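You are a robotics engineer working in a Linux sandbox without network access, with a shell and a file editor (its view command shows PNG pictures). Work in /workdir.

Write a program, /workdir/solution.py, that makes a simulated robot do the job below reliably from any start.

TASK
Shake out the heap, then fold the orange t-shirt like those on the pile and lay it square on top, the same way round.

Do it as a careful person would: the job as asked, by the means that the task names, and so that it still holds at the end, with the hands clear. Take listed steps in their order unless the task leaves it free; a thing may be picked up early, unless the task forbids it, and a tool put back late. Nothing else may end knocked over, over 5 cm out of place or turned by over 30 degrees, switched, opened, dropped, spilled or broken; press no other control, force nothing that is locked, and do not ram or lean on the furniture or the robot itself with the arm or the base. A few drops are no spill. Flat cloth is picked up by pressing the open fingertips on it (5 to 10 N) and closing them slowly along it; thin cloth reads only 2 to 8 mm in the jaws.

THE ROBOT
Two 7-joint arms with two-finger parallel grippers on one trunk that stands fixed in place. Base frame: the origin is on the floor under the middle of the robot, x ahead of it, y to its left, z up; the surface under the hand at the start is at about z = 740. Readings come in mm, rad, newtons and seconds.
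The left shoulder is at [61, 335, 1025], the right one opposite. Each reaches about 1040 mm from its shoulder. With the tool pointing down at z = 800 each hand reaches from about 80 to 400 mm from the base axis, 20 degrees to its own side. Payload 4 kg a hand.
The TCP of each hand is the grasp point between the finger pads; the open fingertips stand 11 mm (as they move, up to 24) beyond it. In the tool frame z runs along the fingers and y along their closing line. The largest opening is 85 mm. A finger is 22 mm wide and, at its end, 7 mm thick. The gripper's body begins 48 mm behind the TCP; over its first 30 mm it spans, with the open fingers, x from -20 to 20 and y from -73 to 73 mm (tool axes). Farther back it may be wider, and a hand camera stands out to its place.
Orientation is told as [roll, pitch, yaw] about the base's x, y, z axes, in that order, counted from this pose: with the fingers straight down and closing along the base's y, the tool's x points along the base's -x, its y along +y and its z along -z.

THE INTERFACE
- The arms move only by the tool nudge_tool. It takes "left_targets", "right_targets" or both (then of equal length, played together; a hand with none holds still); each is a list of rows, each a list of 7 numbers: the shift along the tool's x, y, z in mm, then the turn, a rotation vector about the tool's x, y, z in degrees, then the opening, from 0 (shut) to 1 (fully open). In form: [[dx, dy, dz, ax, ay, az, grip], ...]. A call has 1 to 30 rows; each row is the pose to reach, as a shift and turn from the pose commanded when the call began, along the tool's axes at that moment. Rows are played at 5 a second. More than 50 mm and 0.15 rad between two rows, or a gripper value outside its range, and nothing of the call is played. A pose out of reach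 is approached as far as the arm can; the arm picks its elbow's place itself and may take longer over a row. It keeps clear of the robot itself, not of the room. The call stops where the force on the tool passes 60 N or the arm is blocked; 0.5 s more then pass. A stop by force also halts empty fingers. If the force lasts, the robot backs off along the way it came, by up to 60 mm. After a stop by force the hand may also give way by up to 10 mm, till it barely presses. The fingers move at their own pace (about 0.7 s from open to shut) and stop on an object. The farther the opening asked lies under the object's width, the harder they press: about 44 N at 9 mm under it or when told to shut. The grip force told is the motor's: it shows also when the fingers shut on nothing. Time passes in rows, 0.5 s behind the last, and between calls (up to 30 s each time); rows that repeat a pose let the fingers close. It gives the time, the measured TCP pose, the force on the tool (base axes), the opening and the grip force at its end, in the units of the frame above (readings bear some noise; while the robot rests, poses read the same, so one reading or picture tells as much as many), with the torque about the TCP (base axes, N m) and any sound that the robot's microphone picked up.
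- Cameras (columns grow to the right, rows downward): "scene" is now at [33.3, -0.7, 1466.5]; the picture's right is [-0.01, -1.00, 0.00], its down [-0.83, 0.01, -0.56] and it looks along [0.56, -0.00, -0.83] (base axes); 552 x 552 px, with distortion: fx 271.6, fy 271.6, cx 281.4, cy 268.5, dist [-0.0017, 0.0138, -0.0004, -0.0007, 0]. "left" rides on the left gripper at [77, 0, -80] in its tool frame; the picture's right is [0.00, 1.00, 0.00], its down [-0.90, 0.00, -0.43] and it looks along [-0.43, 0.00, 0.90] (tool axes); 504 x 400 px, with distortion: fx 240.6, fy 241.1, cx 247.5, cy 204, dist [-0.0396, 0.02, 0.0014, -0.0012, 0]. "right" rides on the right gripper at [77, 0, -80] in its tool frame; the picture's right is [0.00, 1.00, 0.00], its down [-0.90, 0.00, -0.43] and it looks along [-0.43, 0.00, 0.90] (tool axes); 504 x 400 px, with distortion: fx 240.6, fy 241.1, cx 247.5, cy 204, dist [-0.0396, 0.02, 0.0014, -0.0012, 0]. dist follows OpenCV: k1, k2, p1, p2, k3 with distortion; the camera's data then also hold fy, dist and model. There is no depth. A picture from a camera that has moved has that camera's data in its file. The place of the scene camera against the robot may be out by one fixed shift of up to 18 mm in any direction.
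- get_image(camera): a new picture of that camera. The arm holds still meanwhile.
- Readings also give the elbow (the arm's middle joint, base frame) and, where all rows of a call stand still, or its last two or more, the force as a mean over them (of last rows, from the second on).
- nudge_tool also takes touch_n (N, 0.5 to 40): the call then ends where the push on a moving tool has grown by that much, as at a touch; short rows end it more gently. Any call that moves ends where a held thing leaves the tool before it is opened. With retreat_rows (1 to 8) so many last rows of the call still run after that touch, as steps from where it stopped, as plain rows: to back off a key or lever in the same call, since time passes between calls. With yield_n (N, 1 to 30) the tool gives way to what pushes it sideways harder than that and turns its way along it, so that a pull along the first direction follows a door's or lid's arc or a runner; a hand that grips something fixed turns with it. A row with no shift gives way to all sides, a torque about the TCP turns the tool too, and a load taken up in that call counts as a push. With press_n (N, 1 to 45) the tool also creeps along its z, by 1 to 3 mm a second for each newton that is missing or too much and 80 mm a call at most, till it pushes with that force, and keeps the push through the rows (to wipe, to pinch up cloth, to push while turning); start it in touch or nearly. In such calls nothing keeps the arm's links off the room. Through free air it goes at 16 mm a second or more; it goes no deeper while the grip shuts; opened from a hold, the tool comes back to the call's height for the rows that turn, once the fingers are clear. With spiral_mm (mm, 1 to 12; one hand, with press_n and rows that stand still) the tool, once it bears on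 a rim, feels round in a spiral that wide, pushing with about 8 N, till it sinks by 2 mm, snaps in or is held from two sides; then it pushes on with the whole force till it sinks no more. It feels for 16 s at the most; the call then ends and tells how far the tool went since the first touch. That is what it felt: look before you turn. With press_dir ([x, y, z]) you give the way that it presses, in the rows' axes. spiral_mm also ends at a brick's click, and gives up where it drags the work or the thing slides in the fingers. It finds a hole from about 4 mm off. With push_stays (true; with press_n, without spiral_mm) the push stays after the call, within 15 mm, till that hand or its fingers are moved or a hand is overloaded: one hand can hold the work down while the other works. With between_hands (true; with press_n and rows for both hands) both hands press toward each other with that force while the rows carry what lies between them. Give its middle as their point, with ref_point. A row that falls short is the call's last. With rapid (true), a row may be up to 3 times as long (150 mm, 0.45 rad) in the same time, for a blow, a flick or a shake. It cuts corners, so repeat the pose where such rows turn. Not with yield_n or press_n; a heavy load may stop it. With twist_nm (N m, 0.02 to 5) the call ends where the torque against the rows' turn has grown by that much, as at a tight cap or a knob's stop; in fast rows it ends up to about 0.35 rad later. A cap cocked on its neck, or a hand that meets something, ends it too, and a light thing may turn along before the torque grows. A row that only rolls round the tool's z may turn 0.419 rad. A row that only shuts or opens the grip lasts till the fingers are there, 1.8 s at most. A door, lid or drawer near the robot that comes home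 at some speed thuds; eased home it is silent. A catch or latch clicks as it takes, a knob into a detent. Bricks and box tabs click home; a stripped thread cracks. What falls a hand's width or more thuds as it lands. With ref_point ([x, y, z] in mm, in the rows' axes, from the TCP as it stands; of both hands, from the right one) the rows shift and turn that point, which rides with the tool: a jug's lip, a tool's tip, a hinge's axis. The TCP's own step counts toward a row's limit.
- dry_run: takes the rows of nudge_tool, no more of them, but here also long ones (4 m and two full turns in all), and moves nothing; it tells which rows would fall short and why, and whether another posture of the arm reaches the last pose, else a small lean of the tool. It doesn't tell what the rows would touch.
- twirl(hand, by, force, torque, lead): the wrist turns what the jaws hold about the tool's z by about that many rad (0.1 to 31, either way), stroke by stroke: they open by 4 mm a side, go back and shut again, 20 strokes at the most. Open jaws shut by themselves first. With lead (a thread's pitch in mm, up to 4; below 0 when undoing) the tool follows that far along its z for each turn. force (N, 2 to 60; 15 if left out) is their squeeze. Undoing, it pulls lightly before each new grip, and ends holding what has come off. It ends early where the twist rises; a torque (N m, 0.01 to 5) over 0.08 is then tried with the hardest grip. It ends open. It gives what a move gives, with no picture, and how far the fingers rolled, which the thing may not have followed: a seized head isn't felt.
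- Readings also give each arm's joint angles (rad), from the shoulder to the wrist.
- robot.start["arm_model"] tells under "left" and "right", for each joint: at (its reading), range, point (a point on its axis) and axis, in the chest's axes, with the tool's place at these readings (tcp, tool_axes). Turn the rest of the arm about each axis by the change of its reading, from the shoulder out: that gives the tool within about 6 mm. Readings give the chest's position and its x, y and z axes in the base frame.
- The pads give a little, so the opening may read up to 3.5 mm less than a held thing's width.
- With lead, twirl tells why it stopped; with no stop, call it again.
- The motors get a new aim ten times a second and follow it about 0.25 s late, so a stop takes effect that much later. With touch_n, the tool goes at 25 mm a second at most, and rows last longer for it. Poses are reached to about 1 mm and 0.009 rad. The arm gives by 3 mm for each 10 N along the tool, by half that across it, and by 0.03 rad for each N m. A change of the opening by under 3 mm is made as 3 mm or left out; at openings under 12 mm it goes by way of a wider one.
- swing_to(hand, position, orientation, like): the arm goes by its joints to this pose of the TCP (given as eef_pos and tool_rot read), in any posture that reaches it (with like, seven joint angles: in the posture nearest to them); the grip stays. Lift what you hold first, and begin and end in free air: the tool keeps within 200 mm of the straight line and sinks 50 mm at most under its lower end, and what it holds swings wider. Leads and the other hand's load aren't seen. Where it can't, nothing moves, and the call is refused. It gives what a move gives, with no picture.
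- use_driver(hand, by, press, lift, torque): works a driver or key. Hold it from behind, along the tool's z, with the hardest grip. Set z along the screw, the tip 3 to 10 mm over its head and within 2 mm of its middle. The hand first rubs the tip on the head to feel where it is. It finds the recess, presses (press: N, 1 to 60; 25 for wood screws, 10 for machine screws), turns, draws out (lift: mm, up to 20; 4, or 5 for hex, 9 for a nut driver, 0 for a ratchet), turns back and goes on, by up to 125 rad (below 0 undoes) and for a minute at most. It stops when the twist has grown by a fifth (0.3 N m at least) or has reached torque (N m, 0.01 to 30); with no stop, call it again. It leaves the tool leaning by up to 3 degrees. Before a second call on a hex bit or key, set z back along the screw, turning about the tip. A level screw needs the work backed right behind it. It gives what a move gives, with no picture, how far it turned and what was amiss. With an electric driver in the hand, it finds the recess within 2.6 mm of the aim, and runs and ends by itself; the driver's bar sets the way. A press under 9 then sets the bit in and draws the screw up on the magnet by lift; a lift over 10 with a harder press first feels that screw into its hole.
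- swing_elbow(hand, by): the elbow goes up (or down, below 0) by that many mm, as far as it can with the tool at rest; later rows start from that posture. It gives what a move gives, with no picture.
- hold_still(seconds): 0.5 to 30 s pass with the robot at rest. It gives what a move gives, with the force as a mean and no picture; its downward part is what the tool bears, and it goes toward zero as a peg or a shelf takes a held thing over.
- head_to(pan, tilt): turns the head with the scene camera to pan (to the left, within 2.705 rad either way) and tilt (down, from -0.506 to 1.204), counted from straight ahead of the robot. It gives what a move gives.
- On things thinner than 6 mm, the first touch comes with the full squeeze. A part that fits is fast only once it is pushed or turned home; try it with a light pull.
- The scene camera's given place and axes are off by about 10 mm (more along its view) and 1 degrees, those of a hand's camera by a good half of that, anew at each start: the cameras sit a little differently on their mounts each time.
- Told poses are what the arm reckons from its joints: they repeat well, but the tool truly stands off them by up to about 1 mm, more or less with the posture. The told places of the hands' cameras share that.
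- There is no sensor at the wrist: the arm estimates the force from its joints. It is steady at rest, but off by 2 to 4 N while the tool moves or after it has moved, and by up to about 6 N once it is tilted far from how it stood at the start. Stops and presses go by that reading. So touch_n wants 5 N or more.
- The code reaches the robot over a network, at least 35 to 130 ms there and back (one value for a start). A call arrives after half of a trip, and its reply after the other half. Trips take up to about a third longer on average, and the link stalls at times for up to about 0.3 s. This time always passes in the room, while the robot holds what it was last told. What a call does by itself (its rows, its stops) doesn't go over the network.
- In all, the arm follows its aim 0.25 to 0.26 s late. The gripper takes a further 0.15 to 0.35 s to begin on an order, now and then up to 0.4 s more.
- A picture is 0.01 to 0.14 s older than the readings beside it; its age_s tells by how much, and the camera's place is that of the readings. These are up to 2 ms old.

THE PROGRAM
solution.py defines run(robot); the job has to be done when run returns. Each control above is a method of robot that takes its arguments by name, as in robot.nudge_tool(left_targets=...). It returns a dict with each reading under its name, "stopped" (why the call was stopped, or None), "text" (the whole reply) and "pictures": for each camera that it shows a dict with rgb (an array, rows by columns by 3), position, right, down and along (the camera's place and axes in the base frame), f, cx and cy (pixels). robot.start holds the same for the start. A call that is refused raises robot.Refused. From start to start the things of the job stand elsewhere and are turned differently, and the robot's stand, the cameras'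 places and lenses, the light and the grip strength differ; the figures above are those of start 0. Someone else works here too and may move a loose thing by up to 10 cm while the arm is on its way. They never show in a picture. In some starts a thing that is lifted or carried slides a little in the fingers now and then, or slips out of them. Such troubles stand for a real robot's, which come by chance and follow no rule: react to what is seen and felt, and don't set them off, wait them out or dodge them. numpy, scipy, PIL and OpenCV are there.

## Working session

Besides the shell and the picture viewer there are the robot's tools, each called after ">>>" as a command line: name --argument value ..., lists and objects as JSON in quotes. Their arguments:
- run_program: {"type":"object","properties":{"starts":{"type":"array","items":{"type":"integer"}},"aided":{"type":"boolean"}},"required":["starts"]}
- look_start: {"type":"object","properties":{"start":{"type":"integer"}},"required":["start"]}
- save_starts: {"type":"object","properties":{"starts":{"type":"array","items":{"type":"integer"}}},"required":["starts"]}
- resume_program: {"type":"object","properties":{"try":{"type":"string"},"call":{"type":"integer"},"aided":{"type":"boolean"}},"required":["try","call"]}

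Start 0 reads:
time_s: 0.0
left_eef_pos: [448.7, 101.6, 1050.0]
left_tool_rot: [0.0, 0.0, 0.002]
left_contact_force: [0.0, 0.0, 0.0]
left_moment: [0.0, 0.0, 0.0]
left_opening: 85.1
left_grasp_force: 0.1
left_joint angles: [0.176, 0.396, -0.532, 1.407, 0.201, 1.393, 2.431]
left_elbow: [217.9, 307.9, 1413.9]
right_eef_pos: [415.5, -197.7, 1097.9]
right_tool_rot: [0.004, -0.002, 0.0]
right_contact_force: [0.0, 0.0, 0.0]
right_moment: [0.0, 0.0, 0.0]
right_opening: 85.1
right_grasp_force: 0.0
right_joint angles: [-0.457, 0.319, -1.11, 1.494, 0.283, 1.503, 2.491]
right_elbow: [169.1, -394.0, 1426.0]
chest position: [-0.0, -0.2, 1024.6]
chest axes: [[1.0, 0.0, 0.0], [0.0, 1.0, 0.0], [0.0, 0.0, 1.0]]
head pan, tilt: [-0.009, 0.981]
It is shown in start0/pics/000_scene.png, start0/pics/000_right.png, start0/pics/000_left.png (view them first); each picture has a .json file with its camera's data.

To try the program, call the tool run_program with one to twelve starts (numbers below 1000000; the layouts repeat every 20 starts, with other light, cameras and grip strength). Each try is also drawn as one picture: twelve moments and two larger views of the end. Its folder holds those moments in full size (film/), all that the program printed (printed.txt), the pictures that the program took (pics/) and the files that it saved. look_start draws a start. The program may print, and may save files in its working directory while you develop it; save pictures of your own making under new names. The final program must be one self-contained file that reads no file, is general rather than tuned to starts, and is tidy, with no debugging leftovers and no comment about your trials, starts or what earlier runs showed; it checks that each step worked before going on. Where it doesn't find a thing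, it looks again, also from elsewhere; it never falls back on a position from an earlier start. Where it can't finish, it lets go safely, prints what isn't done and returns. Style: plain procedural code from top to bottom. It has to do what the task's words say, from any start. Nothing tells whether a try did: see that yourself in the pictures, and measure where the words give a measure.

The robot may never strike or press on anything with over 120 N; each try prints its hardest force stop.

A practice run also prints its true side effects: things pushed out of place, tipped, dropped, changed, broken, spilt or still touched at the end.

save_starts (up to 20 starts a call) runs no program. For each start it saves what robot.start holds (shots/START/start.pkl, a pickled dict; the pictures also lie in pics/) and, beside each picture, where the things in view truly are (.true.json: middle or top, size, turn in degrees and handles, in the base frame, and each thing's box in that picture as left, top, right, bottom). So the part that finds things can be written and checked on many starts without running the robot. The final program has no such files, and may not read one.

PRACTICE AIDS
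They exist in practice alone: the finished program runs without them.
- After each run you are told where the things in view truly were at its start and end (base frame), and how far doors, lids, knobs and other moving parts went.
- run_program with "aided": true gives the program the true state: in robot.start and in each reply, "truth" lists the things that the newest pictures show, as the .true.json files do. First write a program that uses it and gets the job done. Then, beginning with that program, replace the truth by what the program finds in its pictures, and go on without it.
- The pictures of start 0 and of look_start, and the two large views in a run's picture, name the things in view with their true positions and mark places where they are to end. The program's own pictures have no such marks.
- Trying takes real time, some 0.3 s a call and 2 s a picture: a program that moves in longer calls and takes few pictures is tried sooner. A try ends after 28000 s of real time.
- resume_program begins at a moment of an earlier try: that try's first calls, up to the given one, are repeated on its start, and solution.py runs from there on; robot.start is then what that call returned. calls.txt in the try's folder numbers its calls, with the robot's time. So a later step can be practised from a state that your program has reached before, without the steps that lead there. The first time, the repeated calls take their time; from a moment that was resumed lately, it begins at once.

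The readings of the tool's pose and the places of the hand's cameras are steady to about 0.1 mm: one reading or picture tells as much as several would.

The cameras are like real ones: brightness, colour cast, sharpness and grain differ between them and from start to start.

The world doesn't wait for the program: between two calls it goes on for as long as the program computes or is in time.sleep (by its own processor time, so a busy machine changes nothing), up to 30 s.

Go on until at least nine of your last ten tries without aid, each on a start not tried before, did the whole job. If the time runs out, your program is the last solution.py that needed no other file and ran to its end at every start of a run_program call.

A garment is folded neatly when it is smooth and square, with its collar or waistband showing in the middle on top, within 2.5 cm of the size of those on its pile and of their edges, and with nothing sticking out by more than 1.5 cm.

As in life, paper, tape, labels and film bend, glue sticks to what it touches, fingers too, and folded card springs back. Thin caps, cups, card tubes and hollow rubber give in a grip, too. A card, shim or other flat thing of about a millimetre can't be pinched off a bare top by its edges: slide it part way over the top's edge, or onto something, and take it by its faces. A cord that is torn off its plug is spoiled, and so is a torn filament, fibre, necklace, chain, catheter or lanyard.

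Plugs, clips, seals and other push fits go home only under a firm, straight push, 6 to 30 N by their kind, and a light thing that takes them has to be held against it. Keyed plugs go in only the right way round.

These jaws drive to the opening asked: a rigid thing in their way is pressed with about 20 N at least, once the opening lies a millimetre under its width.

```bash
cd /workdir; ls -laR . | head -60; nproc; free -g; python3 -c "import numpy, scipy, cv2, PIL; print(numpy.__version__, scipy.__version__, cv2.__version__, PIL.__version__)"; python3 --version; pip list 2>/dev/null
```

```text
.:
total 16
drwxr-xr-x  4 agent agent 4096 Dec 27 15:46 .
drwxr-xr-x 22 root  root  4096 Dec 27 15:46 ..
drwxr-xr-x  2 agent agent 4096 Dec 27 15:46 pics
drwxr-xr-x  3 agent agent 4096 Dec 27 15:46 start0

./pics:
total 8
drwxr-xr-x 2 agent agent 4096 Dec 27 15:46 .
drwxr-xr-x 4 agent agent 4096 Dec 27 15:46 ..

./start0:
total 12
drwxr-xr-x 3 agent agent 4096 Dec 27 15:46 .
drwxr-xr-x 4 agent agent 4096 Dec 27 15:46 ..
drwxr-xr-x 2 agent agent 4096 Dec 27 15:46 pics

./start0/pics:
total 996
drwxr-xr-x 2 agent agent   4096 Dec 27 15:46 .
drwxr-xr-x 3 agent agent   4096 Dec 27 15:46 ..
-rw-r--r-- 1 agent agent    271 Jan  1  1970 000_left.json
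-rw-r--r-- 1 agent agent 291959 Jan  1  1970 000_left.png
-rw-r--r-- 1 agent agent    271 Jan  1  1970 000_right.json
-rw-r--r-- 1 agent agent 253832 Jan  1  1970 000_right.png
-rw-r--r-- 1 agent agent    272 Jan  1  1970 000_scene.json
-rw-r--r-- 1 agent agent 449400 Jan  1  1970 000_scene.png
2
               total        used        free      shared  buff/cache   available
Mem:               3           0           3           0           0           3
Swap:              0           0           0
2.3.5 1.16.1 4.12.0 12.3.0
Python 3.13.15
```

View /workdir/start0/pics/000_scene.png

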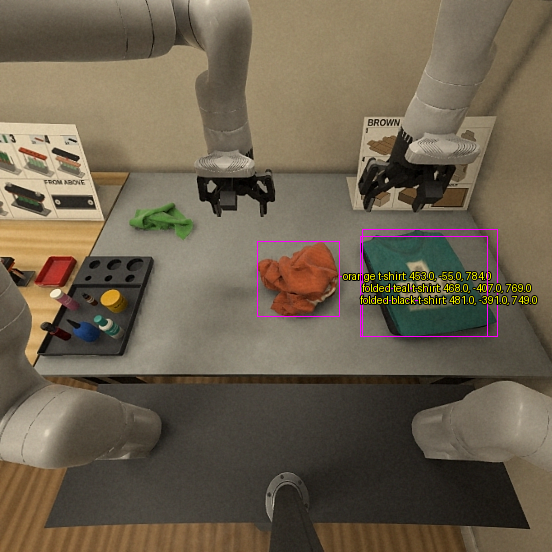

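View /workdir/start0/pics/000_left.png

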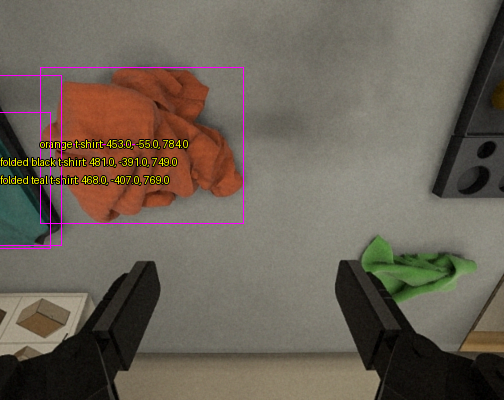

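View /workdir/start0/pics/000_right.png

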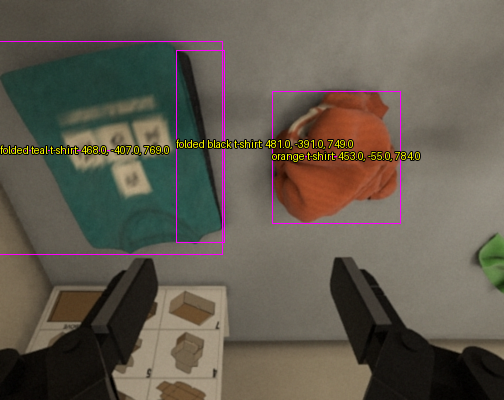

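>>> save_starts --starts '[0,1,2,3,4,5,6,7,8,9,10,11,12,13,14,15,16,17,18,19]'

```text
shots/0: start.pkl, pics/000_scene.true.json, pics/000_right.true.json, pics/000_left.true.json
shots/1: start.pkl, pics/000_scene.true.json, pics/000_right.true.json, pics/000_left.true.json
shots/2: start.pkl, pics/000_scene.true.json, pics/000_right.true.json, pics/000_left.true.json
shots/3: start.pkl, pics/000_scene.true.json, pics/000_right.true.json, pics/000_left.true.json
shots/4: start.pkl, pics/000_scene.true.json, pics/000_right.true.json, pics/000_left.true.json
shots/5: start.pkl, pics/000_scene.true.json, pics/000_right.true.json, pics/000_left.true.json
shots/6: start.pkl, pics/000_scene.true.json, pics/000_right.true.json, pics/000_left.true.json
shots/7: start.pkl, pics/000_scene.true.json, pics/000_right.true.json, pics/000_left.true.json
shots/8: start.pkl, pics/000_scene.true.json, pics/000_right.true.json, pics/000_left.true.json
shots/9: start.pkl, pics/000_scene.true.json, pics/000_right.true.json, pics/000_left.true.json
shots/10: start.pkl, pics/000_scene.true.json, pics/000_right.true.json, pics/000_left.true.json
shots/11: start.pkl, pics/000_scene.true.json, pics/000_right.true.json, pics/000_left.true.json
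shots/12: start.pkl, pics/000_scene.true.json, pics/000_right.true.json, pics/000_left.true.json
shots/13: start.pkl, pics/000_scene.true.json, pics/000_right.true.json, pics/000_left.true.json
shots/14: start.pkl, pics/000_scene.true.json, pics/000_right.true.json, pics/000_left.true.json
shots/15: start.pkl, pics/000_scene.true.json, pics/000_right.true.json, pics/000_left.true.json
shots/16: start.pkl, pics/000_scene.true.json, pics/000_right.true.json, pics/000_left.true.json
shots/17: start.pkl, pics/000_scene.true.json, pics/000_right.true.json, pics/000_left.true.json
shots/18: start.pkl, pics/000_scene.true.json, pics/000_right.true.json, pics/000_left.true.json
shots/19: start.pkl, pics/000_scene.true.json, pics/000_right.true.json, pics/000_left.true.json
```

```bash
cd /workdir; cat start0/pics/*.json; ls -R shots | head -40
```

```text
{"position": [371.3, 102.2, 1130.4], "right": [-0.0028, 1.0, -0.0001], "down": [0.9027, 0.0025, 0.4303], "along": [0.4303, 0.0011, -0.9027], "f": 240.6, "cx": 247.5, "cy": 204.0, "fy": 241.1, "dist": [-0.0396, 0.02, 0.0014, -0.0012, 0], "model": "radial", "age_s": 0.037}{"position": [338.5, -197.8, 1177.3], "right": [-0.0017, 1.0, 0.0022], "down": [0.9024, 0.0005, 0.4311], "along": [0.4311, 0.0027, -0.9024], "f": 240.6, "cx": 247.5, "cy": 204.0, "fy": 241.1, "dist": [-0.0396, 0.02, 0.0014, -0.0012, 0], "model": "radial", "age_s": 0.033}{"position": [33.3, -0.7, 1466.5], "right": [-0.0081, -1.0, 0.0], "down": [-0.8306, 0.0067, -0.5569], "along": [0.5569, -0.0045, -0.8306], "f": 271.6, "cx": 281.4, "cy": 268.5, "fy": 271.6, "dist": [-0.0017, 0.0138, -0.0004, -0.0007, 0], "model": "radial", "age_s": 0.031}shots:
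0
1
10
11
12
13
14
15
16
17
18
19
2
3
4
5
6
7
8
9

shots/0:
pics
start.pkl

shots/0/pics:
000_left.json
000_left.png
000_left.true.json
000_right.json
000_right.png
000_right.true.json
000_scene.json
000_scene.png
000_scene.true.json

shots/1:
pics
start.pkl
```

```bash
cd /workdir; cat shots/0/pics/000_scene.true.json; echo; python3 -c "
import pickle
d=pickle.load(open('shots/0/start.pkl','rb'))
for k,v in d.items():
    if k=='pictures':
        for c,p in v.items(): print(c,{a:(b if a!='rgb' else b.shape) for a,b in p.items()})
    else: print(k,':',v)
"
python3 -c "
import json
for i in range(20):
    t=json.load(open(f'/workdir/shots/{i}/pics/000_scene.true.json'))
    print(i)
    for o in (t if isinstance(t,list) else t['things']): print('   ',o)
"
mkdir -p w; python3 -c "
import cv2,numpy as np
for k in range(4):
    ims=[cv2.imread(f'/workdir/shots/{i}/pics/000_scene.png') for i in range(k*6,min(20,k*6+6))]
    while len(ims)<6: ims.append(ims[0]*0)
    cv2.imwrite(f'/workdir/w/m{k}.png',np.vstack([np.hstack(ims[:3]),np.hstack(ims[3:])]))
"
```

```text
{"time_s": 0.0, "things": [{"name": "orange t-shirt", "centre": [453.0, -55.0, 784.0], "corners": [[345.0, 17.0, 750.0], [390.0, -130.0, 802.0], [543.0, -125.0, 743.0], [519.0, 90.0, 747.0]], "top_z": 884.0, "own_corners": [[547.0, -47.0, 743.0], [443.0, -73.0, 742.0], [534.0, 71.0, 752.0], [522.0, -114.0, 741.0]], "lies_open": 0.12, "neck": [344.0, -23.0, 744.0], "box": [257, 241, 339, 316]}, {"name": "folded teal t-shirt", "centre": [468.0, -407.0, 769.0], "size": [286.0, 372.0, 20.0], "yaw": -81.0, "tilt": 0, "foot_top_z": [760.0, 779.0], "box": [362, 229, 497, 336]}, {"name": "folded black t-shirt", "centre": [481.0, -391.0, 749.0], "size": [286.0, 372.0, 20.0], "yaw": -84.0, "tilt": 0, "foot_top_z": [736.0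, 762.0], "box": [360, 236, 487, 336]}]}
stopped : None
text : time_s: 0.0
left_eef_pos: [448.7, 101.6, 1050.0]
left_tool_rot: [0.0, 0.0, 0.002]
left_contact_force: [0.0, 0.0, 0.0]
left_moment: [0.0, 0.0, 0.0]
left_opening: 85.1
left_grasp_force: 0.1
left_joint angles: [0.176, 0.396, -0.532, 1.407, 0.201, 1.393, 2.431]
left_elbow: [217.9, 307.9, 1413.9]
right_eef_pos: [415.5, -197.7, 1097.9]
right_tool_rot: [0.004, -0.002, 0.0]
right_contact_force: [0.0, 0.0, 0.0]
right_moment: [0.0, 0.0, 0.0]
right_opening: 85.1
right_grasp_force: 0.0
right_joint angles: [-0.457, 0.319, -1.11, 1.494, 0.283, 1.503, 2.491]
right_elbow: [169.1, -394.0, 1426.0]
chest position: [-0.0, -0.2, 1024.6]
chest axes: [[1.0, 0.0, 0.0], [0.0, 1.0, 0.0], [0.0, 0.0, 1.0]]
head pan, tilt: [-0.009, 0.981]
time_s : 0.0
left_eef_pos : [448.7, 101.6, 1050.0]
left_tool_rot : [0.0, 0.0, 0.002]
left_contact_force : [0.0, 0.0, 0.0]
left_moment : [0.0, 0.0, 0.0]
left_opening : 85.1
left_grasp_force : 0.1
left_joint angles : [0.176, 0.396, -0.532, 1.407, 0.201, 1.393, 2.431]
left_elbow : [217.9, 307.9, 1413.9]
right_eef_pos : [415.5, -197.7, 1097.9]
right_tool_rot : [0.004, -0.002, 0.0]
right_contact_force : [0.0, 0.0, 0.0]
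right_moment : [0.0, 0.0, 0.0]
right_opening : 85.1
right_grasp_force : 0.0
right_joint angles : [-0.457, 0.319, -1.11, 1.494, 0.283, 1.503, 2.491]
right_elbow : [169.1, -394.0, 1426.0]
chest position : [-0.0, -0.2, 1024.6]
chest axes : [[1.0, 0.0, 0.0], [0.0, 1.0, 0.0], [0.0, 0.0, 1.0]]
head pan, tilt : [-0.009, 0.981]
scene {'position': array([ 3.3300e+01, -7.0000e-01,  1.4665e+03]), 'right': array([-0.0081, -1.    ,  0.    ]), 'down': array([-0.8306,  0.0067, -0.5569]), 'along': array([ 0.5569, -0.0045, -0.8306]), 'f': 271.6, 'cx': 281.4, 'cy': 268.5, 'fy': 271.6, 'dist': array([-0.0017,  0.0138, -0.0004, -0.0007,  0.    ]), 'model': 'radial', 'age_s': 0.031, 'rgb': (552, 552, 3)}
right {'position': array([ 338.5, -197.8, 1177.3]), 'right': array([-0.0017,  1.    ,  0.0022]), 'down': array([9.024e-01, 5.000e-04, 4.311e-01]), 'along': array([ 0.4311,  0.0027, -0.9024]), 'f': 240.6, 'cx': 247.5, 'cy': 204.0, 'fy': 241.1, 'dist': array([-0.0396,  0.02  ,  0.0014, -0.0012,  0.    ]), 'model': 'radial', 'age_s': 0.033, 'rgb': (400, 504, 3)}
left {'position': array([ 371.3,  102.2, 1130.4]), 'right': array([-2.8e-03,  1.0e+00, -1.0e-04]), 'down': array([0.9027, 0.0025, 0.4303]), 'along': array([ 0.4303,  0.0011, -0.9027]), 'f': 240.6, 'cx': 247.5, 'cy': 204.0, 'fy': 241.1, 'dist': array([-0.0396,  0.02  ,  0.0014, -0.0012,  0.    ]), 'model': 'radial', 'age_s': 0.037, 'rgb': (400, 504, 3)}
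arm_model : {'left': {'at': [0.1761, 0.39636, -0.53215, 1.40708, 0.20089, 1.39225, 2.43072], 'range': [[-3.05433, 3.05433], [-2.19911, 2.19911], [-3.05433, 3.05433], [0.03491, 2.53073], [-3.05433, 3.05433], [-2.04204, 2.04204], [-3.05433, 3.05433]], 'point': [[60.0, 330.0, -128.4], [60.9, 335.3, 0.0], [142.0, 327.3, 194.1], [218.1, 308.2, 389.4], [369.8, 169.7, 353.6], [448.7, 101.6, 334.7], [448.6, 101.6, 167.3]], 'axis': [[0.0, 0.0, -1.0], [0.1751, 0.9845, 0.0], [0.38, -0.0676, 0.9225], [0.6117, 0.7664, -0.1959], [0.7465, -0.6412, -0.1779], [0.6517, 0.7585, 0.0006], [0.0002, 0.0006, -1.0]], 'slides': [False, False, False, False, False, False, False], 'tcp': [448.7, 101.7, 25.2], 'tool_axes': [[-1.0, -0.0011, -0.0002], [-0.0011, 1.0, 0.0006], [0.0002, 0.0006, -1.0]]}, 'right': {'at': [-0.45745, 0.3187, -1.11038, 1.49418, 0.28362, 1.5022, 2.49041], 'range': [[-3.05433, 3.05433], [-2.19911, 2.19911], [-3.05433, 3.05433], [0.03491, 2.53073], [-3.05433, 3.05433], [-2.04204, 2.04204], [-3.05433, 3.05433]], 'point': [[60.0, -330.0, -128.4], [57.6, -334.8, 0.0], [114.0, -369.7, 199.8], [169.5, -393.8, 401.4], [331.3, -262.8, 389.4], [415.2, -198.6, 382.4], [415.3, -198.0, 214.9]], 'axis': [[0.0, 0.0, 1.0], [0.4417, 0.8972, 0.0], [-0.2811, 0.1384, -0.9496], [-0.567, 0.7744, 0.2807], [-0.7935, -0.6049, 0.0661], [-0.6062, 0.7953, 0.0016], [-0.001, -0.0027, 1.0]], 'slides': [False, False, False, False, False, False, False], 'tcp': [415.4, -197.6, 72.9], 'tool_axes': [[-1.0, -0.0001, -0.001], [-0.0001, 1.0, 0.0027], [0.001, 0.0027, -1.0]]}}
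0
    {'name': 'orange t-shirt', 'centre': [453.0, -55.0, 784.0], 'corners': [[345.0, 17.0, 750.0], [390.0, -130.0, 802.0], [543.0, -125.0, 743.0], [519.0, 90.0, 747.0]], 'top_z': 884.0, 'own_corners': [[547.0, -47.0, 743.0], [443.0, -73.0, 742.0], [534.0, 71.0, 752.0], [522.0, -114.0, 741.0]], 'lies_open': 0.12, 'neck': [344.0, -23.0, 744.0], 'box': [257, 241, 339, 316]}
    {'name': 'folded teal t-shirt', 'centre': [468.0, -407.0, 769.0], 'size': [286.0, 372.0, 20.0], 'yaw': -81.0, 'tilt': 0, 'foot_top_z': [760.0, 779.0], 'box': [362, 229, 497, 336]}
    {'name': 'folded black t-shirt', 'centre': [481.0, -391.0, 749.0], 'size': [286.0, 372.0, 20.0], 'yaw': -84.0, 'tilt': 0, 'foot_top_z': [736.0, 762.0], 'box': [360, 236, 487, 336]}
1
    {'name': 'orange t-shirt', 'centre': [454.0, -54.0, 784.0], 'corners': [[345.0, 17.0, 750.0], [390.0, -130.0, 802.0], [543.0, -125.0, 743.0], [519.0, 91.0, 747.0]], 'top_z': 884.0, 'own_corners': [[547.0, -47.0, 743.0], [443.0, -73.0, 742.0], [534.0, 71.0, 752.0], [522.0, -114.0, 741.0]], 'lies_open': 0.12, 'neck': [344.0, -23.0, 744.0], 'box': [277, 212, 348, 274]}
    {'name': 'folded teal t-shirt', 'centre': [409.0, -481.0, 769.0], 'size': [286.0, 372.0, 20.0], 'yaw': -98.0, 'tilt': 0, 'foot_top_z': [760.0, 779.0], 'box': [401, 225, 501, 340]}
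    {'name': 'folded black t-shirt', 'centre': [425.0, -481.0, 749.0], 'size': [286.0, 372.0, 20.0], 'yaw': -101.0, 'tilt': 0, 'foot_top_z': [736.0, 762.0], 'box': [393, 228, 489, 340]}
    {'name': 'screen spray', 'centre': [290.0, 456.0, 795.0], 'size': [30.0, 30.0, 102.0], 'yaw': -90.0, 'tilt': 0, 'foot_top_z': [744.0, 846.0], 'box': [141, 249, 164, 270]}
2
    {'name': 'orange t-shirt', 'centre': [454.0, -54.0, 784.0], 'corners': [[345.0, 17.0, 750.0], [390.0, -130.0, 802.0], [543.0, -125.0, 743.0], [519.0, 91.0, 747.0]], 'top_z': 884.0, 'own_corners': [[547.0, -47.0, 743.0], [443.0, -73.0, 742.0], [534.0, 71.0, 752.0], [522.0, -114.0, 741.0]], 'lies_open': 0.12, 'neck': [344.0, -23.0, 744.0], 'box': [243, 274, 306, 336]}
    {'name': 'folded teal t-shirt', 'centre': [423.0, -502.0, 769.0], 'size': [286.0, 372.0, 20.0], 'yaw': -99.0, 'tilt': 0, 'foot_top_z': [760.0, 779.0], 'box': [354, 265, 455, 347]}
    {'name': 'folded black t-shirt', 'centre': [439.0, -501.0, 749.0], 'size': [286.0, 372.0, 20.0], 'yaw': -101.0, 'tilt': 0, 'foot_top_z': [736.0, 762.0], 'box': [352, 269, 448, 348]}
3
    {'name': 'orange t-shirt', 'centre': [454.0, -54.0, 784.0], 'corners': [[345.0, 17.0, 750.0], [390.0, -130.0, 802.0], [543.0, -125.0, 743.0], [519.0, 91.0, 747.0]], 'top_z': 884.0, 'own_corners': [[547.0, -47.0, 743.0], [443.0, -73.0, 742.0], [534.0, 71.0, 752.0], [522.0, -114.0, 741.0]], 'lies_open': 0.12, 'neck': [344.0, -23.0, 744.0], 'box': [264, 195, 342, 265]}
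    {'name': 'folded teal t-shirt', 'centre': [493.0, -452.0, 769.0], 'size': [286.0, 372.0, 20.0], 'yaw': -80.0, 'tilt': 0, 'foot_top_z': [760.0, 779.0], 'box': [383, 186, 505, 286]}
    {'name': 'folded black t-shirt', 'centre': [507.0, -436.0, 749.0], 'size': [286.0, 372.0, 20.0], 'yaw': -83.0, 'tilt': 0, 'foot_top_z': [736.0, 762.0], 'box': [380, 191, 494, 286]}
4
    {'name': 'orange t-shirt', 'centre': [437.0, -9.0, 784.0], 'corners': [[347.0, 61.0, 743.0], [371.0, -154.0, 747.0], [545.0, -81.0, 750.0], [500.0, 66.0, 801.0]], 'top_z': 884.0, 'own_corners': [[343.0, -17.0, 743.0], [447.0, 9.0, 742.0], [356.0, -135.0, 752.0], [368.0, 50.0, 741.0]], 'lies_open': 0.12, 'neck': [546.0, -41.0, 744.0], 'box': [273, 252, 339, 314]}
    {'name': 'screen spray', 'centre': [290.0, 456.0, 795.0], 'size': [30.0, 30.0, 102.0], 'yaw': -90.0, 'tilt': 0, 'foot_top_z': [744.0, 846.0], 'box': [149, 299, 171, 318]}
    {'name': 'putty pot', 'centre': [375.0, 483.0, 769.0], 'size': [50.0, 50.0, 50.0], 'yaw': -90.0, 'tilt': 0, 'foot_top_z': [744.0, 794.0], 'box': [156, 281, 176, 298]}
    {'name': 'folded teal t-shirt', 'centre': [485.0, -545.0, 769.0], 'size': [286.0, 372.0, 20.0], 'yaw': -87.0, 'tilt': 0, 'foot_top_z': [760.0, 779.0], 'box': [399, 251, 515, 340]}
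    {'name': 'folded black t-shirt', 'centre': [501.0, -538.0, 749.0], 'size': [286.0, 372.0, 20.0], 'yaw': -90.0, 'tilt': 0, 'foot_top_z': [736.0, 762.0], 'box': [395, 253, 505, 342]}
5
    {'name': 'orange t-shirt', 'centre': [453.0, -55.0, 784.0], 'corners': [[345.0, 17.0, 750.0], [390.0, -130.0, 802.0], [543.0, -125.0, 743.0], [519.0, 90.0, 747.0]], 'top_z': 884.0, 'own_corners': [[547.0, -47.0, 743.0], [443.0, -73.0, 742.0], [534.0, 71.0, 752.0], [522.0, -114.0, 741.0]], 'lies_open': 0.12, 'neck': [344.0, -23.0, 744.0], 'box': [253, 241, 322, 305]}
    {'name': 'folded teal t-shirt', 'centre': [429.0, -512.0, 769.0], 'size': [286.0, 372.0, 20.0], 'yaw': -89.0, 'tilt': 0, 'foot_top_z': [760.0, 779.0], 'box': [373, 235, 487, 324]}
    {'name': 'folded black t-shirt', 'centre': [447.0, -507.0, 749.0], 'size': [286.0, 372.0, 20.0], 'yaw': -92.0, 'tilt': 0, 'foot_top_z': [736.0, 762.0], 'box': [371, 239, 478, 323]}
6
    {'name': 'orange t-shirt', 'centre': [454.0, -54.0, 784.0], 'corners': [[345.0, 17.0, 750.0], [390.0, -130.0, 802.0], [543.0, -125.0, 743.0], [519.0, 91.0, 747.0]], 'top_z': 884.0, 'own_corners': [[547.0, -47.0, 743.0], [443.0, -73.0, 742.0], [534.0, 71.0, 752.0], [522.0, -114.0, 741.0]], 'lies_open': 0.12, 'neck': [344.0, -23.0, 744.0], 'box': [248, 271, 317, 337]}
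    {'name': 'folded teal t-shirt', 'centre': [483.0, -487.0, 769.0], 'size': [286.0, 372.0, 20.0], 'yaw': -78.0, 'tilt': 0, 'foot_top_z': [760.0, 779.0], 'box': [354, 250, 474, 340]}
    {'name': 'folded black t-shirt', 'centre': [496.0, -473.0, 749.0], 'size': [286.0, 372.0, 20.0], 'yaw': -81.0, 'tilt': 0, 'foot_top_z': [736.0, 762.0], 'box': [351, 259, 466, 341]}
    {'name': 'screen spray', 'centre': [290.0, 456.0, 795.0], 'size': [30.0, 30.0, 102.0], 'yaw': -90.0, 'tilt': 0, 'foot_top_z': [744.0, 846.0], 'box': [104, 352, 133, 372]}
    {'name': 'putty pot', 'centre': [375.0, 483.0, 769.0], 'size': [50.0, 50.0, 50.0], 'yaw': -90.0, 'tilt': 0, 'foot_top_z': [744.0, 794.0], 'box': [111, 327, 136, 348]}
7
    {'name': 'orange t-shirt', 'centre': [437.0, -9.0, 784.0], 'corners': [[347.0, 62.0, 743.0], [371.0, -154.0, 747.0], [545.0, -81.0, 750.0], [500.0, 66.0, 801.0]], 'top_z': 884.0, 'own_corners': [[343.0, -17.0, 743.0], [447.0, 9.0, 742.0], [356.0, -134.0, 752.0], [368.0, 50.0, 741.0]], 'lies_open': 0.12, 'neck': [546.0, -41.0, 744.0], 'box': [256, 185, 324, 251]}
    {'name': 'folded teal t-shirt', 'centre': [497.0, -506.0, 769.0], 'size': [286.0, 372.0, 20.0], 'yaw': -96.0, 'tilt': 0, 'foot_top_z': [760.0, 779.0], 'box': [376, 169, 468, 253]}
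    {'name': 'folded black t-shirt', 'centre': [513.0, -508.0, 749.0], 'size': [286.0, 372.0, 20.0], 'yaw': -99.0, 'tilt': 0, 'foot_top_z': [736.0, 762.0], 'box': [375, 175, 459, 256]}
    {'name': 'screen spray', 'centre': [290.0, 456.0, 795.0], 'size': [30.0, 30.0, 102.0], 'yaw': -90.0, 'tilt': 0, 'foot_top_z': [744.0, 846.0], 'box': [125, 251, 153, 270]}
    {'name': 'putty pot', 'centre': [375.0, 483.0, 769.0], 'size': [50.0, 50.0, 50.0], 'yaw': -90.0, 'tilt': 0, 'foot_top_z': [744.0, 794.0], 'box': [129, 231, 152, 250]}
8
    {'name': 'orange t-shirt', 'centre': [454.0, -54.0, 784.0], 'corners': [[345.0, 17.0, 750.0], [390.0, -130.0, 802.0], [543.0, -125.0, 743.0], [519.0, 91.0, 747.0]], 'top_z': 884.0, 'own_corners': [[547.0, -47.0, 743.0], [443.0, -73.0, 742.0], [534.0, 71.0, 752.0], [522.0, -114.0, 741.0]], 'lies_open': 0.12, 'neck': [344.0, -23.0, 744.0], 'box': [277, 218, 355, 286]}
    {'name': 'folded teal t-shirt', 'centre': [506.0, -469.0, 769.0], 'size': [286.0, 372.0, 20.0], 'yaw': -94.0, 'tilt': 0, 'foot_top_z': [760.0, 779.0], 'box': [409, 208, 517, 318]}
    {'name': 'folded black t-shirt', 'centre': [523.0, -471.0, 749.0], 'size': [286.0, 372.0, 20.0], 'yaw': -96.0, 'tilt': 0, 'foot_top_z': [736.0, 762.0], 'box': [404, 211, 506, 319]}
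    {'name': 'putty pot', 'centre': [375.0, 483.0, 769.0], 'size': [50.0, 50.0, 50.0], 'yaw': -90.0, 'tilt': 0, 'foot_top_z': [744.0, 794.0], 'box': [133, 239, 156, 261]}
    {'name': 'screen spray', 'centre': [290.0, 456.0, 795.0], 'size': [30.0, 30.0, 102.0], 'yaw': -90.0, 'tilt': 0, 'foot_top_z': [744.0, 846.0], 'box': [125, 260, 151, 284]}
    {'name': 'green cloth', 'centre': [705.0, 453.0, 758.0], 'corners': [[622.0, 349.0, 741.0], [692.0, 327.0, 757.0], [765.0, 550.0, 743.0], [668.0, 534.0, 766.0]], 'top_z': 794.0, 'own_corners': [[765.0, 550.0, 743.0], [683.0, 481.0, 741.0], [622.0, 349.0, 741.0], [777.0, 475.0, 741.0]], 'lies_open': 0.22, 'box': [163, 163, 222, 201]}
9
    {'name': 'orange t-shirt', 'centre': [454.0, -54.0, 784.0], 'corners': [[345.0, 17.0, 750.0], [390.0, -130.0, 802.0], [543.0, -125.0, 743.0], [519.0, 91.0, 747.0]], 'top_z': 884.0, 'own_corners': [[547.0, -47.0, 743.0], [443.0, -73.0, 742.0], [534.0, 71.0, 752.0], [522.0, -114.0, 741.0]], 'lies_open': 0.12, 'neck': [344.0, -23.0, 744.0], 'box': [236, 236, 302, 299]}
10
    {'name': 'orange t-shirt', 'centre': [454.0, -54.0, 784.0], 'corners': [[345.0, 17.0, 750.0], [390.0, -130.0, 802.0], [543.0, -125.0, 743.0], [519.0, 91.0, 747.0]], 'top_z': 884.0, 'own_corners': [[547.0, -47.0, 743.0], [443.0, -73.0, 742.0], [534.0, 71.0, 752.0], [522.0, -114.0, 741.0]], 'lies_open': 0.12, 'neck': [344.0, -23.0, 744.0], 'box': [280, 197, 361, 268]}
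    {'name': 'folded teal t-shirt', 'centre': [481.0, -508.0, 769.0], 'size': [286.0, 372.0, 20.0], 'yaw': -89.0, 'tilt': 0, 'foot_top_z': [760.0, 779.0], 'box': [428, 197, 550, 312]}
    {'name': 'folded black t-shirt', 'centre': [498.0, -503.0, 749.0], 'size': [286.0, 372.0, 20.0], 'yaw': -91.0, 'tilt': 0, 'foot_top_z': [736.0, 762.0], 'box': [424, 199, 537, 313]}
11
    {'name': 'orange t-shirt', 'centre': [454.0, -54.0, 784.0], 'corners': [[345.0, 17.0, 750.0], [390.0, -130.0, 802.0], [543.0, -125.0, 743.0], [519.0, 91.0, 747.0]], 'top_z': 884.0, 'own_corners': [[547.0, -47.0, 743.0], [443.0, -73.0, 742.0], [534.0, 71.0, 752.0], [522.0, -114.0, 741.0]], 'lies_open': 0.12, 'neck': [344.0, -23.0, 744.0], 'box': [276, 271, 358, 343]}
    {'name': 'folded teal t-shirt', 'centre': [450.0, -528.0, 769.0], 'size': [286.0, 372.0, 20.0], 'yaw': -84.0, 'tilt': 0, 'foot_top_z': [760.0, 779.0], 'box': [428, 277, 569, 401]}
    {'name': 'folded black t-shirt', 'centre': [465.0, -517.0, 749.0], 'size': [286.0, 372.0, 20.0], 'yaw': -87.0, 'tilt': 0, 'foot_top_z': [736.0, 762.0], 'box': [424, 278, 569, 402]}
12
    {'name': 'orange t-shirt', 'centre': [454.0, -54.0, 784.0], 'corners': [[345.0, 17.0, 750.0], [390.0, -130.0, 802.0], [543.0, -125.0, 743.0], [519.0, 91.0, 747.0]], 'top_z': 884.0, 'own_corners': [[547.0, -47.0, 743.0], [443.0, -73.0, 742.0], [534.0, 71.0, 752.0], [522.0, -114.0, 741.0]], 'lies_open': 0.12, 'neck': [344.0, -23.0, 744.0], 'box': [263, 179, 345, 256]}
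    {'name': 'folded teal t-shirt', 'centre': [394.0, -401.0, 769.0], 'size': [286.0, 372.0, 20.0], 'yaw': -86.0, 'tilt': 0, 'foot_top_z': [760.0, 779.0], 'box': [376, 184, 508, 297]}
    {'name': 'folded black t-shirt', 'centre': [409.0, -393.0, 749.0], 'size': [286.0, 372.0, 20.0], 'yaw': -89.0, 'tilt': 0, 'foot_top_z': [736.0, 762.0], 'box': [374, 190, 497, 296]}
13
    {'name': 'orange t-shirt', 'centre': [437.0, -9.0, 784.0], 'corners': [[347.0, 62.0, 743.0], [371.0, -154.0, 747.0], [545.0, -81.0, 750.0], [500.0, 66.0, 801.0]], 'top_z': 884.0, 'own_corners': [[343.0, -17.0, 743.0], [447.0, 9.0, 742.0], [356.0, -134.0, 752.0], [368.0, 50.0, 741.0]], 'lies_open': 0.12, 'neck': [546.0, -41.0, 744.0], 'box': [213, 223, 305, 305]}
    {'name': 'folded teal t-shirt', 'centre': [447.0, -470.0, 769.0], 'size': [286.0, 372.0, 20.0], 'yaw': -80.0, 'tilt': 0, 'foot_top_z': [760.0, 779.0], 'box': [340, 191, 479, 301]}
    {'name': 'folded black t-shirt', 'centre': [461.0, -455.0, 749.0], 'size': [286.0, 372.0, 20.0], 'yaw': -83.0, 'tilt': 0, 'foot_top_z': [736.0, 762.0], 'box': [337, 207, 470, 302]}
    {'name': 'screen spray', 'centre': [290.0, 456.0, 795.0], 'size': [30.0, 30.0, 102.0], 'yaw': -90.0, 'tilt': 0, 'foot_top_z': [744.0, 846.0], 'box': [39, 341, 80, 363]}
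    {'name': 'putty pot', 'centre': [375.0, 483.0, 769.0], 'size': [50.0, 50.0, 50.0], 'yaw': -90.0, 'tilt': 0, 'foot_top_z': [744.0, 794.0], 'box': [43, 310, 78, 335]}
14
    {'name': 'orange t-shirt', 'centre': [437.0, -9.0, 784.0], 'corners': [[347.0, 62.0, 743.0], [371.0, -154.0, 747.0], [545.0, -81.0, 750.0], [500.0, 66.0, 801.0]], 'top_z': 884.0, 'own_corners': [[343.0, -17.0, 743.0], [447.0, 9.0, 742.0], [356.0, -134.0, 752.0], [368.0, 50.0, 741.0]], 'lies_open': 0.12, 'neck': [546.0, -41.0, 744.0], 'box': [230, 198, 301, 261]}
    {'name': 'folded teal t-shirt', 'centre': [470.0, -463.0, 769.0], 'size': [286.0, 372.0, 20.0], 'yaw': -102.0, 'tilt': 0, 'foot_top_z': [760.0, 779.0], 'box': [333, 171, 418, 246]}
    {'name': 'folded black t-shirt', 'centre': [485.0, -459.0, 749.0], 'size': [286.0, 372.0, 20.0], 'yaw': -105.0, 'tilt': 0, 'foot_top_z': [736.0, 762.0], 'box': [332, 177, 411, 247]}
15
    {'name': 'orange t-shirt', 'centre': [454.0, -54.0, 784.0], 'corners': [[345.0, 17.0, 750.0], [390.0, -130.0, 802.0], [543.0, -125.0, 743.0], [519.0, 91.0, 747.0]], 'top_z': 884.0, 'own_corners': [[547.0, -47.0, 743.0], [443.0, -73.0, 742.0], [534.0, 71.0, 752.0], [522.0, -114.0, 741.0]], 'lies_open': 0.12, 'neck': [344.0, -23.0, 744.0], 'box': [266, 198, 348, 273]}
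    {'name': 'folded teal t-shirt', 'centre': [476.0, -522.0, 769.0], 'size': [286.0, 372.0, 20.0], 'yaw': -92.0, 'tilt': 0, 'foot_top_z': [760.0, 779.0], 'box': [421, 192, 544, 306]}
    {'name': 'folded black t-shirt', 'centre': [493.0, -522.0, 749.0], 'size': [286.0, 372.0, 20.0], 'yaw': -95.0, 'tilt': 0, 'foot_top_z': [736.0, 762.0], 'box': [417, 196, 531, 307]}
16
    {'name': 'orange t-shirt', 'centre': [437.0, -9.0, 784.0], 'corners': [[347.0, 62.0, 743.0], [371.0, -154.0, 747.0], [545.0, -81.0, 750.0], [500.0, 66.0, 801.0]], 'top_z': 884.0, 'own_corners': [[343.0, -17.0, 743.0], [447.0, 9.0, 742.0], [356.0, -134.0, 752.0], [368.0, 50.0, 741.0]], 'lies_open': 0.12, 'neck': [546.0, -41.0, 744.0], 'box': [237, 241, 318, 315]}
    {'name': 'folded teal t-shirt', 'centre': [504.0, -395.0, 769.0], 'size': [286.0, 372.0, 20.0], 'yaw': -101.0, 'tilt': 0, 'foot_top_z': [760.0, 779.0], 'box': [343, 218, 440, 310]}
    {'name': 'folded black t-shirt', 'centre': [519.0, -392.0, 749.0], 'size': [286.0, 372.0, 20.0], 'yaw': -104.0, 'tilt': 0, 'foot_top_z': [736.0, 762.0], 'box': [339, 223, 431, 313]}
    {'name': 'screen spray', 'centre': [290.0, 456.0, 795.0], 'size': [30.0, 30.0, 102.0], 'yaw': -90.0, 'tilt': 0, 'foot_top_z': [744.0, 846.0], 'box': [75, 326, 108, 349]}
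17
    {'name': 'orange t-shirt', 'centre': [454.0, -54.0, 784.0], 'corners': [[345.0, 17.0, 750.0], [390.0, -130.0, 802.0], [543.0, -125.0, 743.0], [519.0, 91.0, 747.0]], 'top_z': 884.0, 'own_corners': [[547.0, -47.0, 743.0], [443.0, -73.0, 742.0], [534.0, 71.0, 752.0], [522.0, -114.0, 741.0]], 'lies_open': 0.12, 'neck': [344.0, -23.0, 744.0], 'box': [225, 192, 308, 272]}
18
    {'name': 'orange t-shirt', 'centre': [437.0, -9.0, 784.0], 'corners': [[347.0, 62.0, 743.0], [371.0, -154.0, 747.0], [545.0, -81.0, 750.0], [500.0, 66.0, 801.0]], 'top_z': 884.0, 'own_corners': [[343.0, -17.0, 743.0], [447.0, 9.0, 742.0], [356.0, -134.0, 752.0], [368.0, 50.0, 741.0]], 'lies_open': 0.12, 'neck': [546.0, -41.0, 744.0], 'box': [284, 285, 351, 352]}
    {'name': 'folded teal t-shirt', 'centre': [496.0, -471.0, 769.0], 'size': [286.0, 372.0, 20.0], 'yaw': -106.0, 'tilt': 0, 'foot_top_z': [760.0, 779.0], 'box': [397, 287, 503, 405]}
    {'name': 'folded black t-shirt', 'centre': [511.0, -464.0, 749.0], 'size': [286.0, 372.0, 20.0], 'yaw': -108.0, 'tilt': 0, 'foot_top_z': [736.0, 762.0], 'box': [391, 288, 490, 403]}
19
    {'name': 'orange t-shirt', 'centre': [454.0, -54.0, 784.0], 'corners': [[345.0, 17.0, 750.0], [390.0, -130.0, 802.0], [543.0, -125.0, 743.0], [519.0, 91.0, 747.0]], 'top_z': 884.0, 'own_corners': [[547.0, -47.0, 743.0], [443.0, -73.0, 742.0], [534.0, 71.0, 752.0], [522.0, -114.0, 741.0]], 'lies_open': 0.12, 'neck': [344.0, -23.0, 744.0], 'box': [235, 236, 301, 301]}
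    {'name': 'folded teal t-shirt', 'centre': [484.0, -431.0, 769.0], 'size': [286.0, 372.0, 20.0], 'yaw': -71.0, 'tilt': 0, 'foot_top_z': [760.0, 779.0], 'box': [320, 210, 430, 297]}
    {'name': 'folded black t-shirt', 'centre': [495.0, -424.0, 749.0], 'size': [286.0, 372.0, 20.0], 'yaw': -74.0, 'tilt': 0, 'foot_top_z': [736.0, 762.0], 'box': [318, 227, 423, 298]}
```

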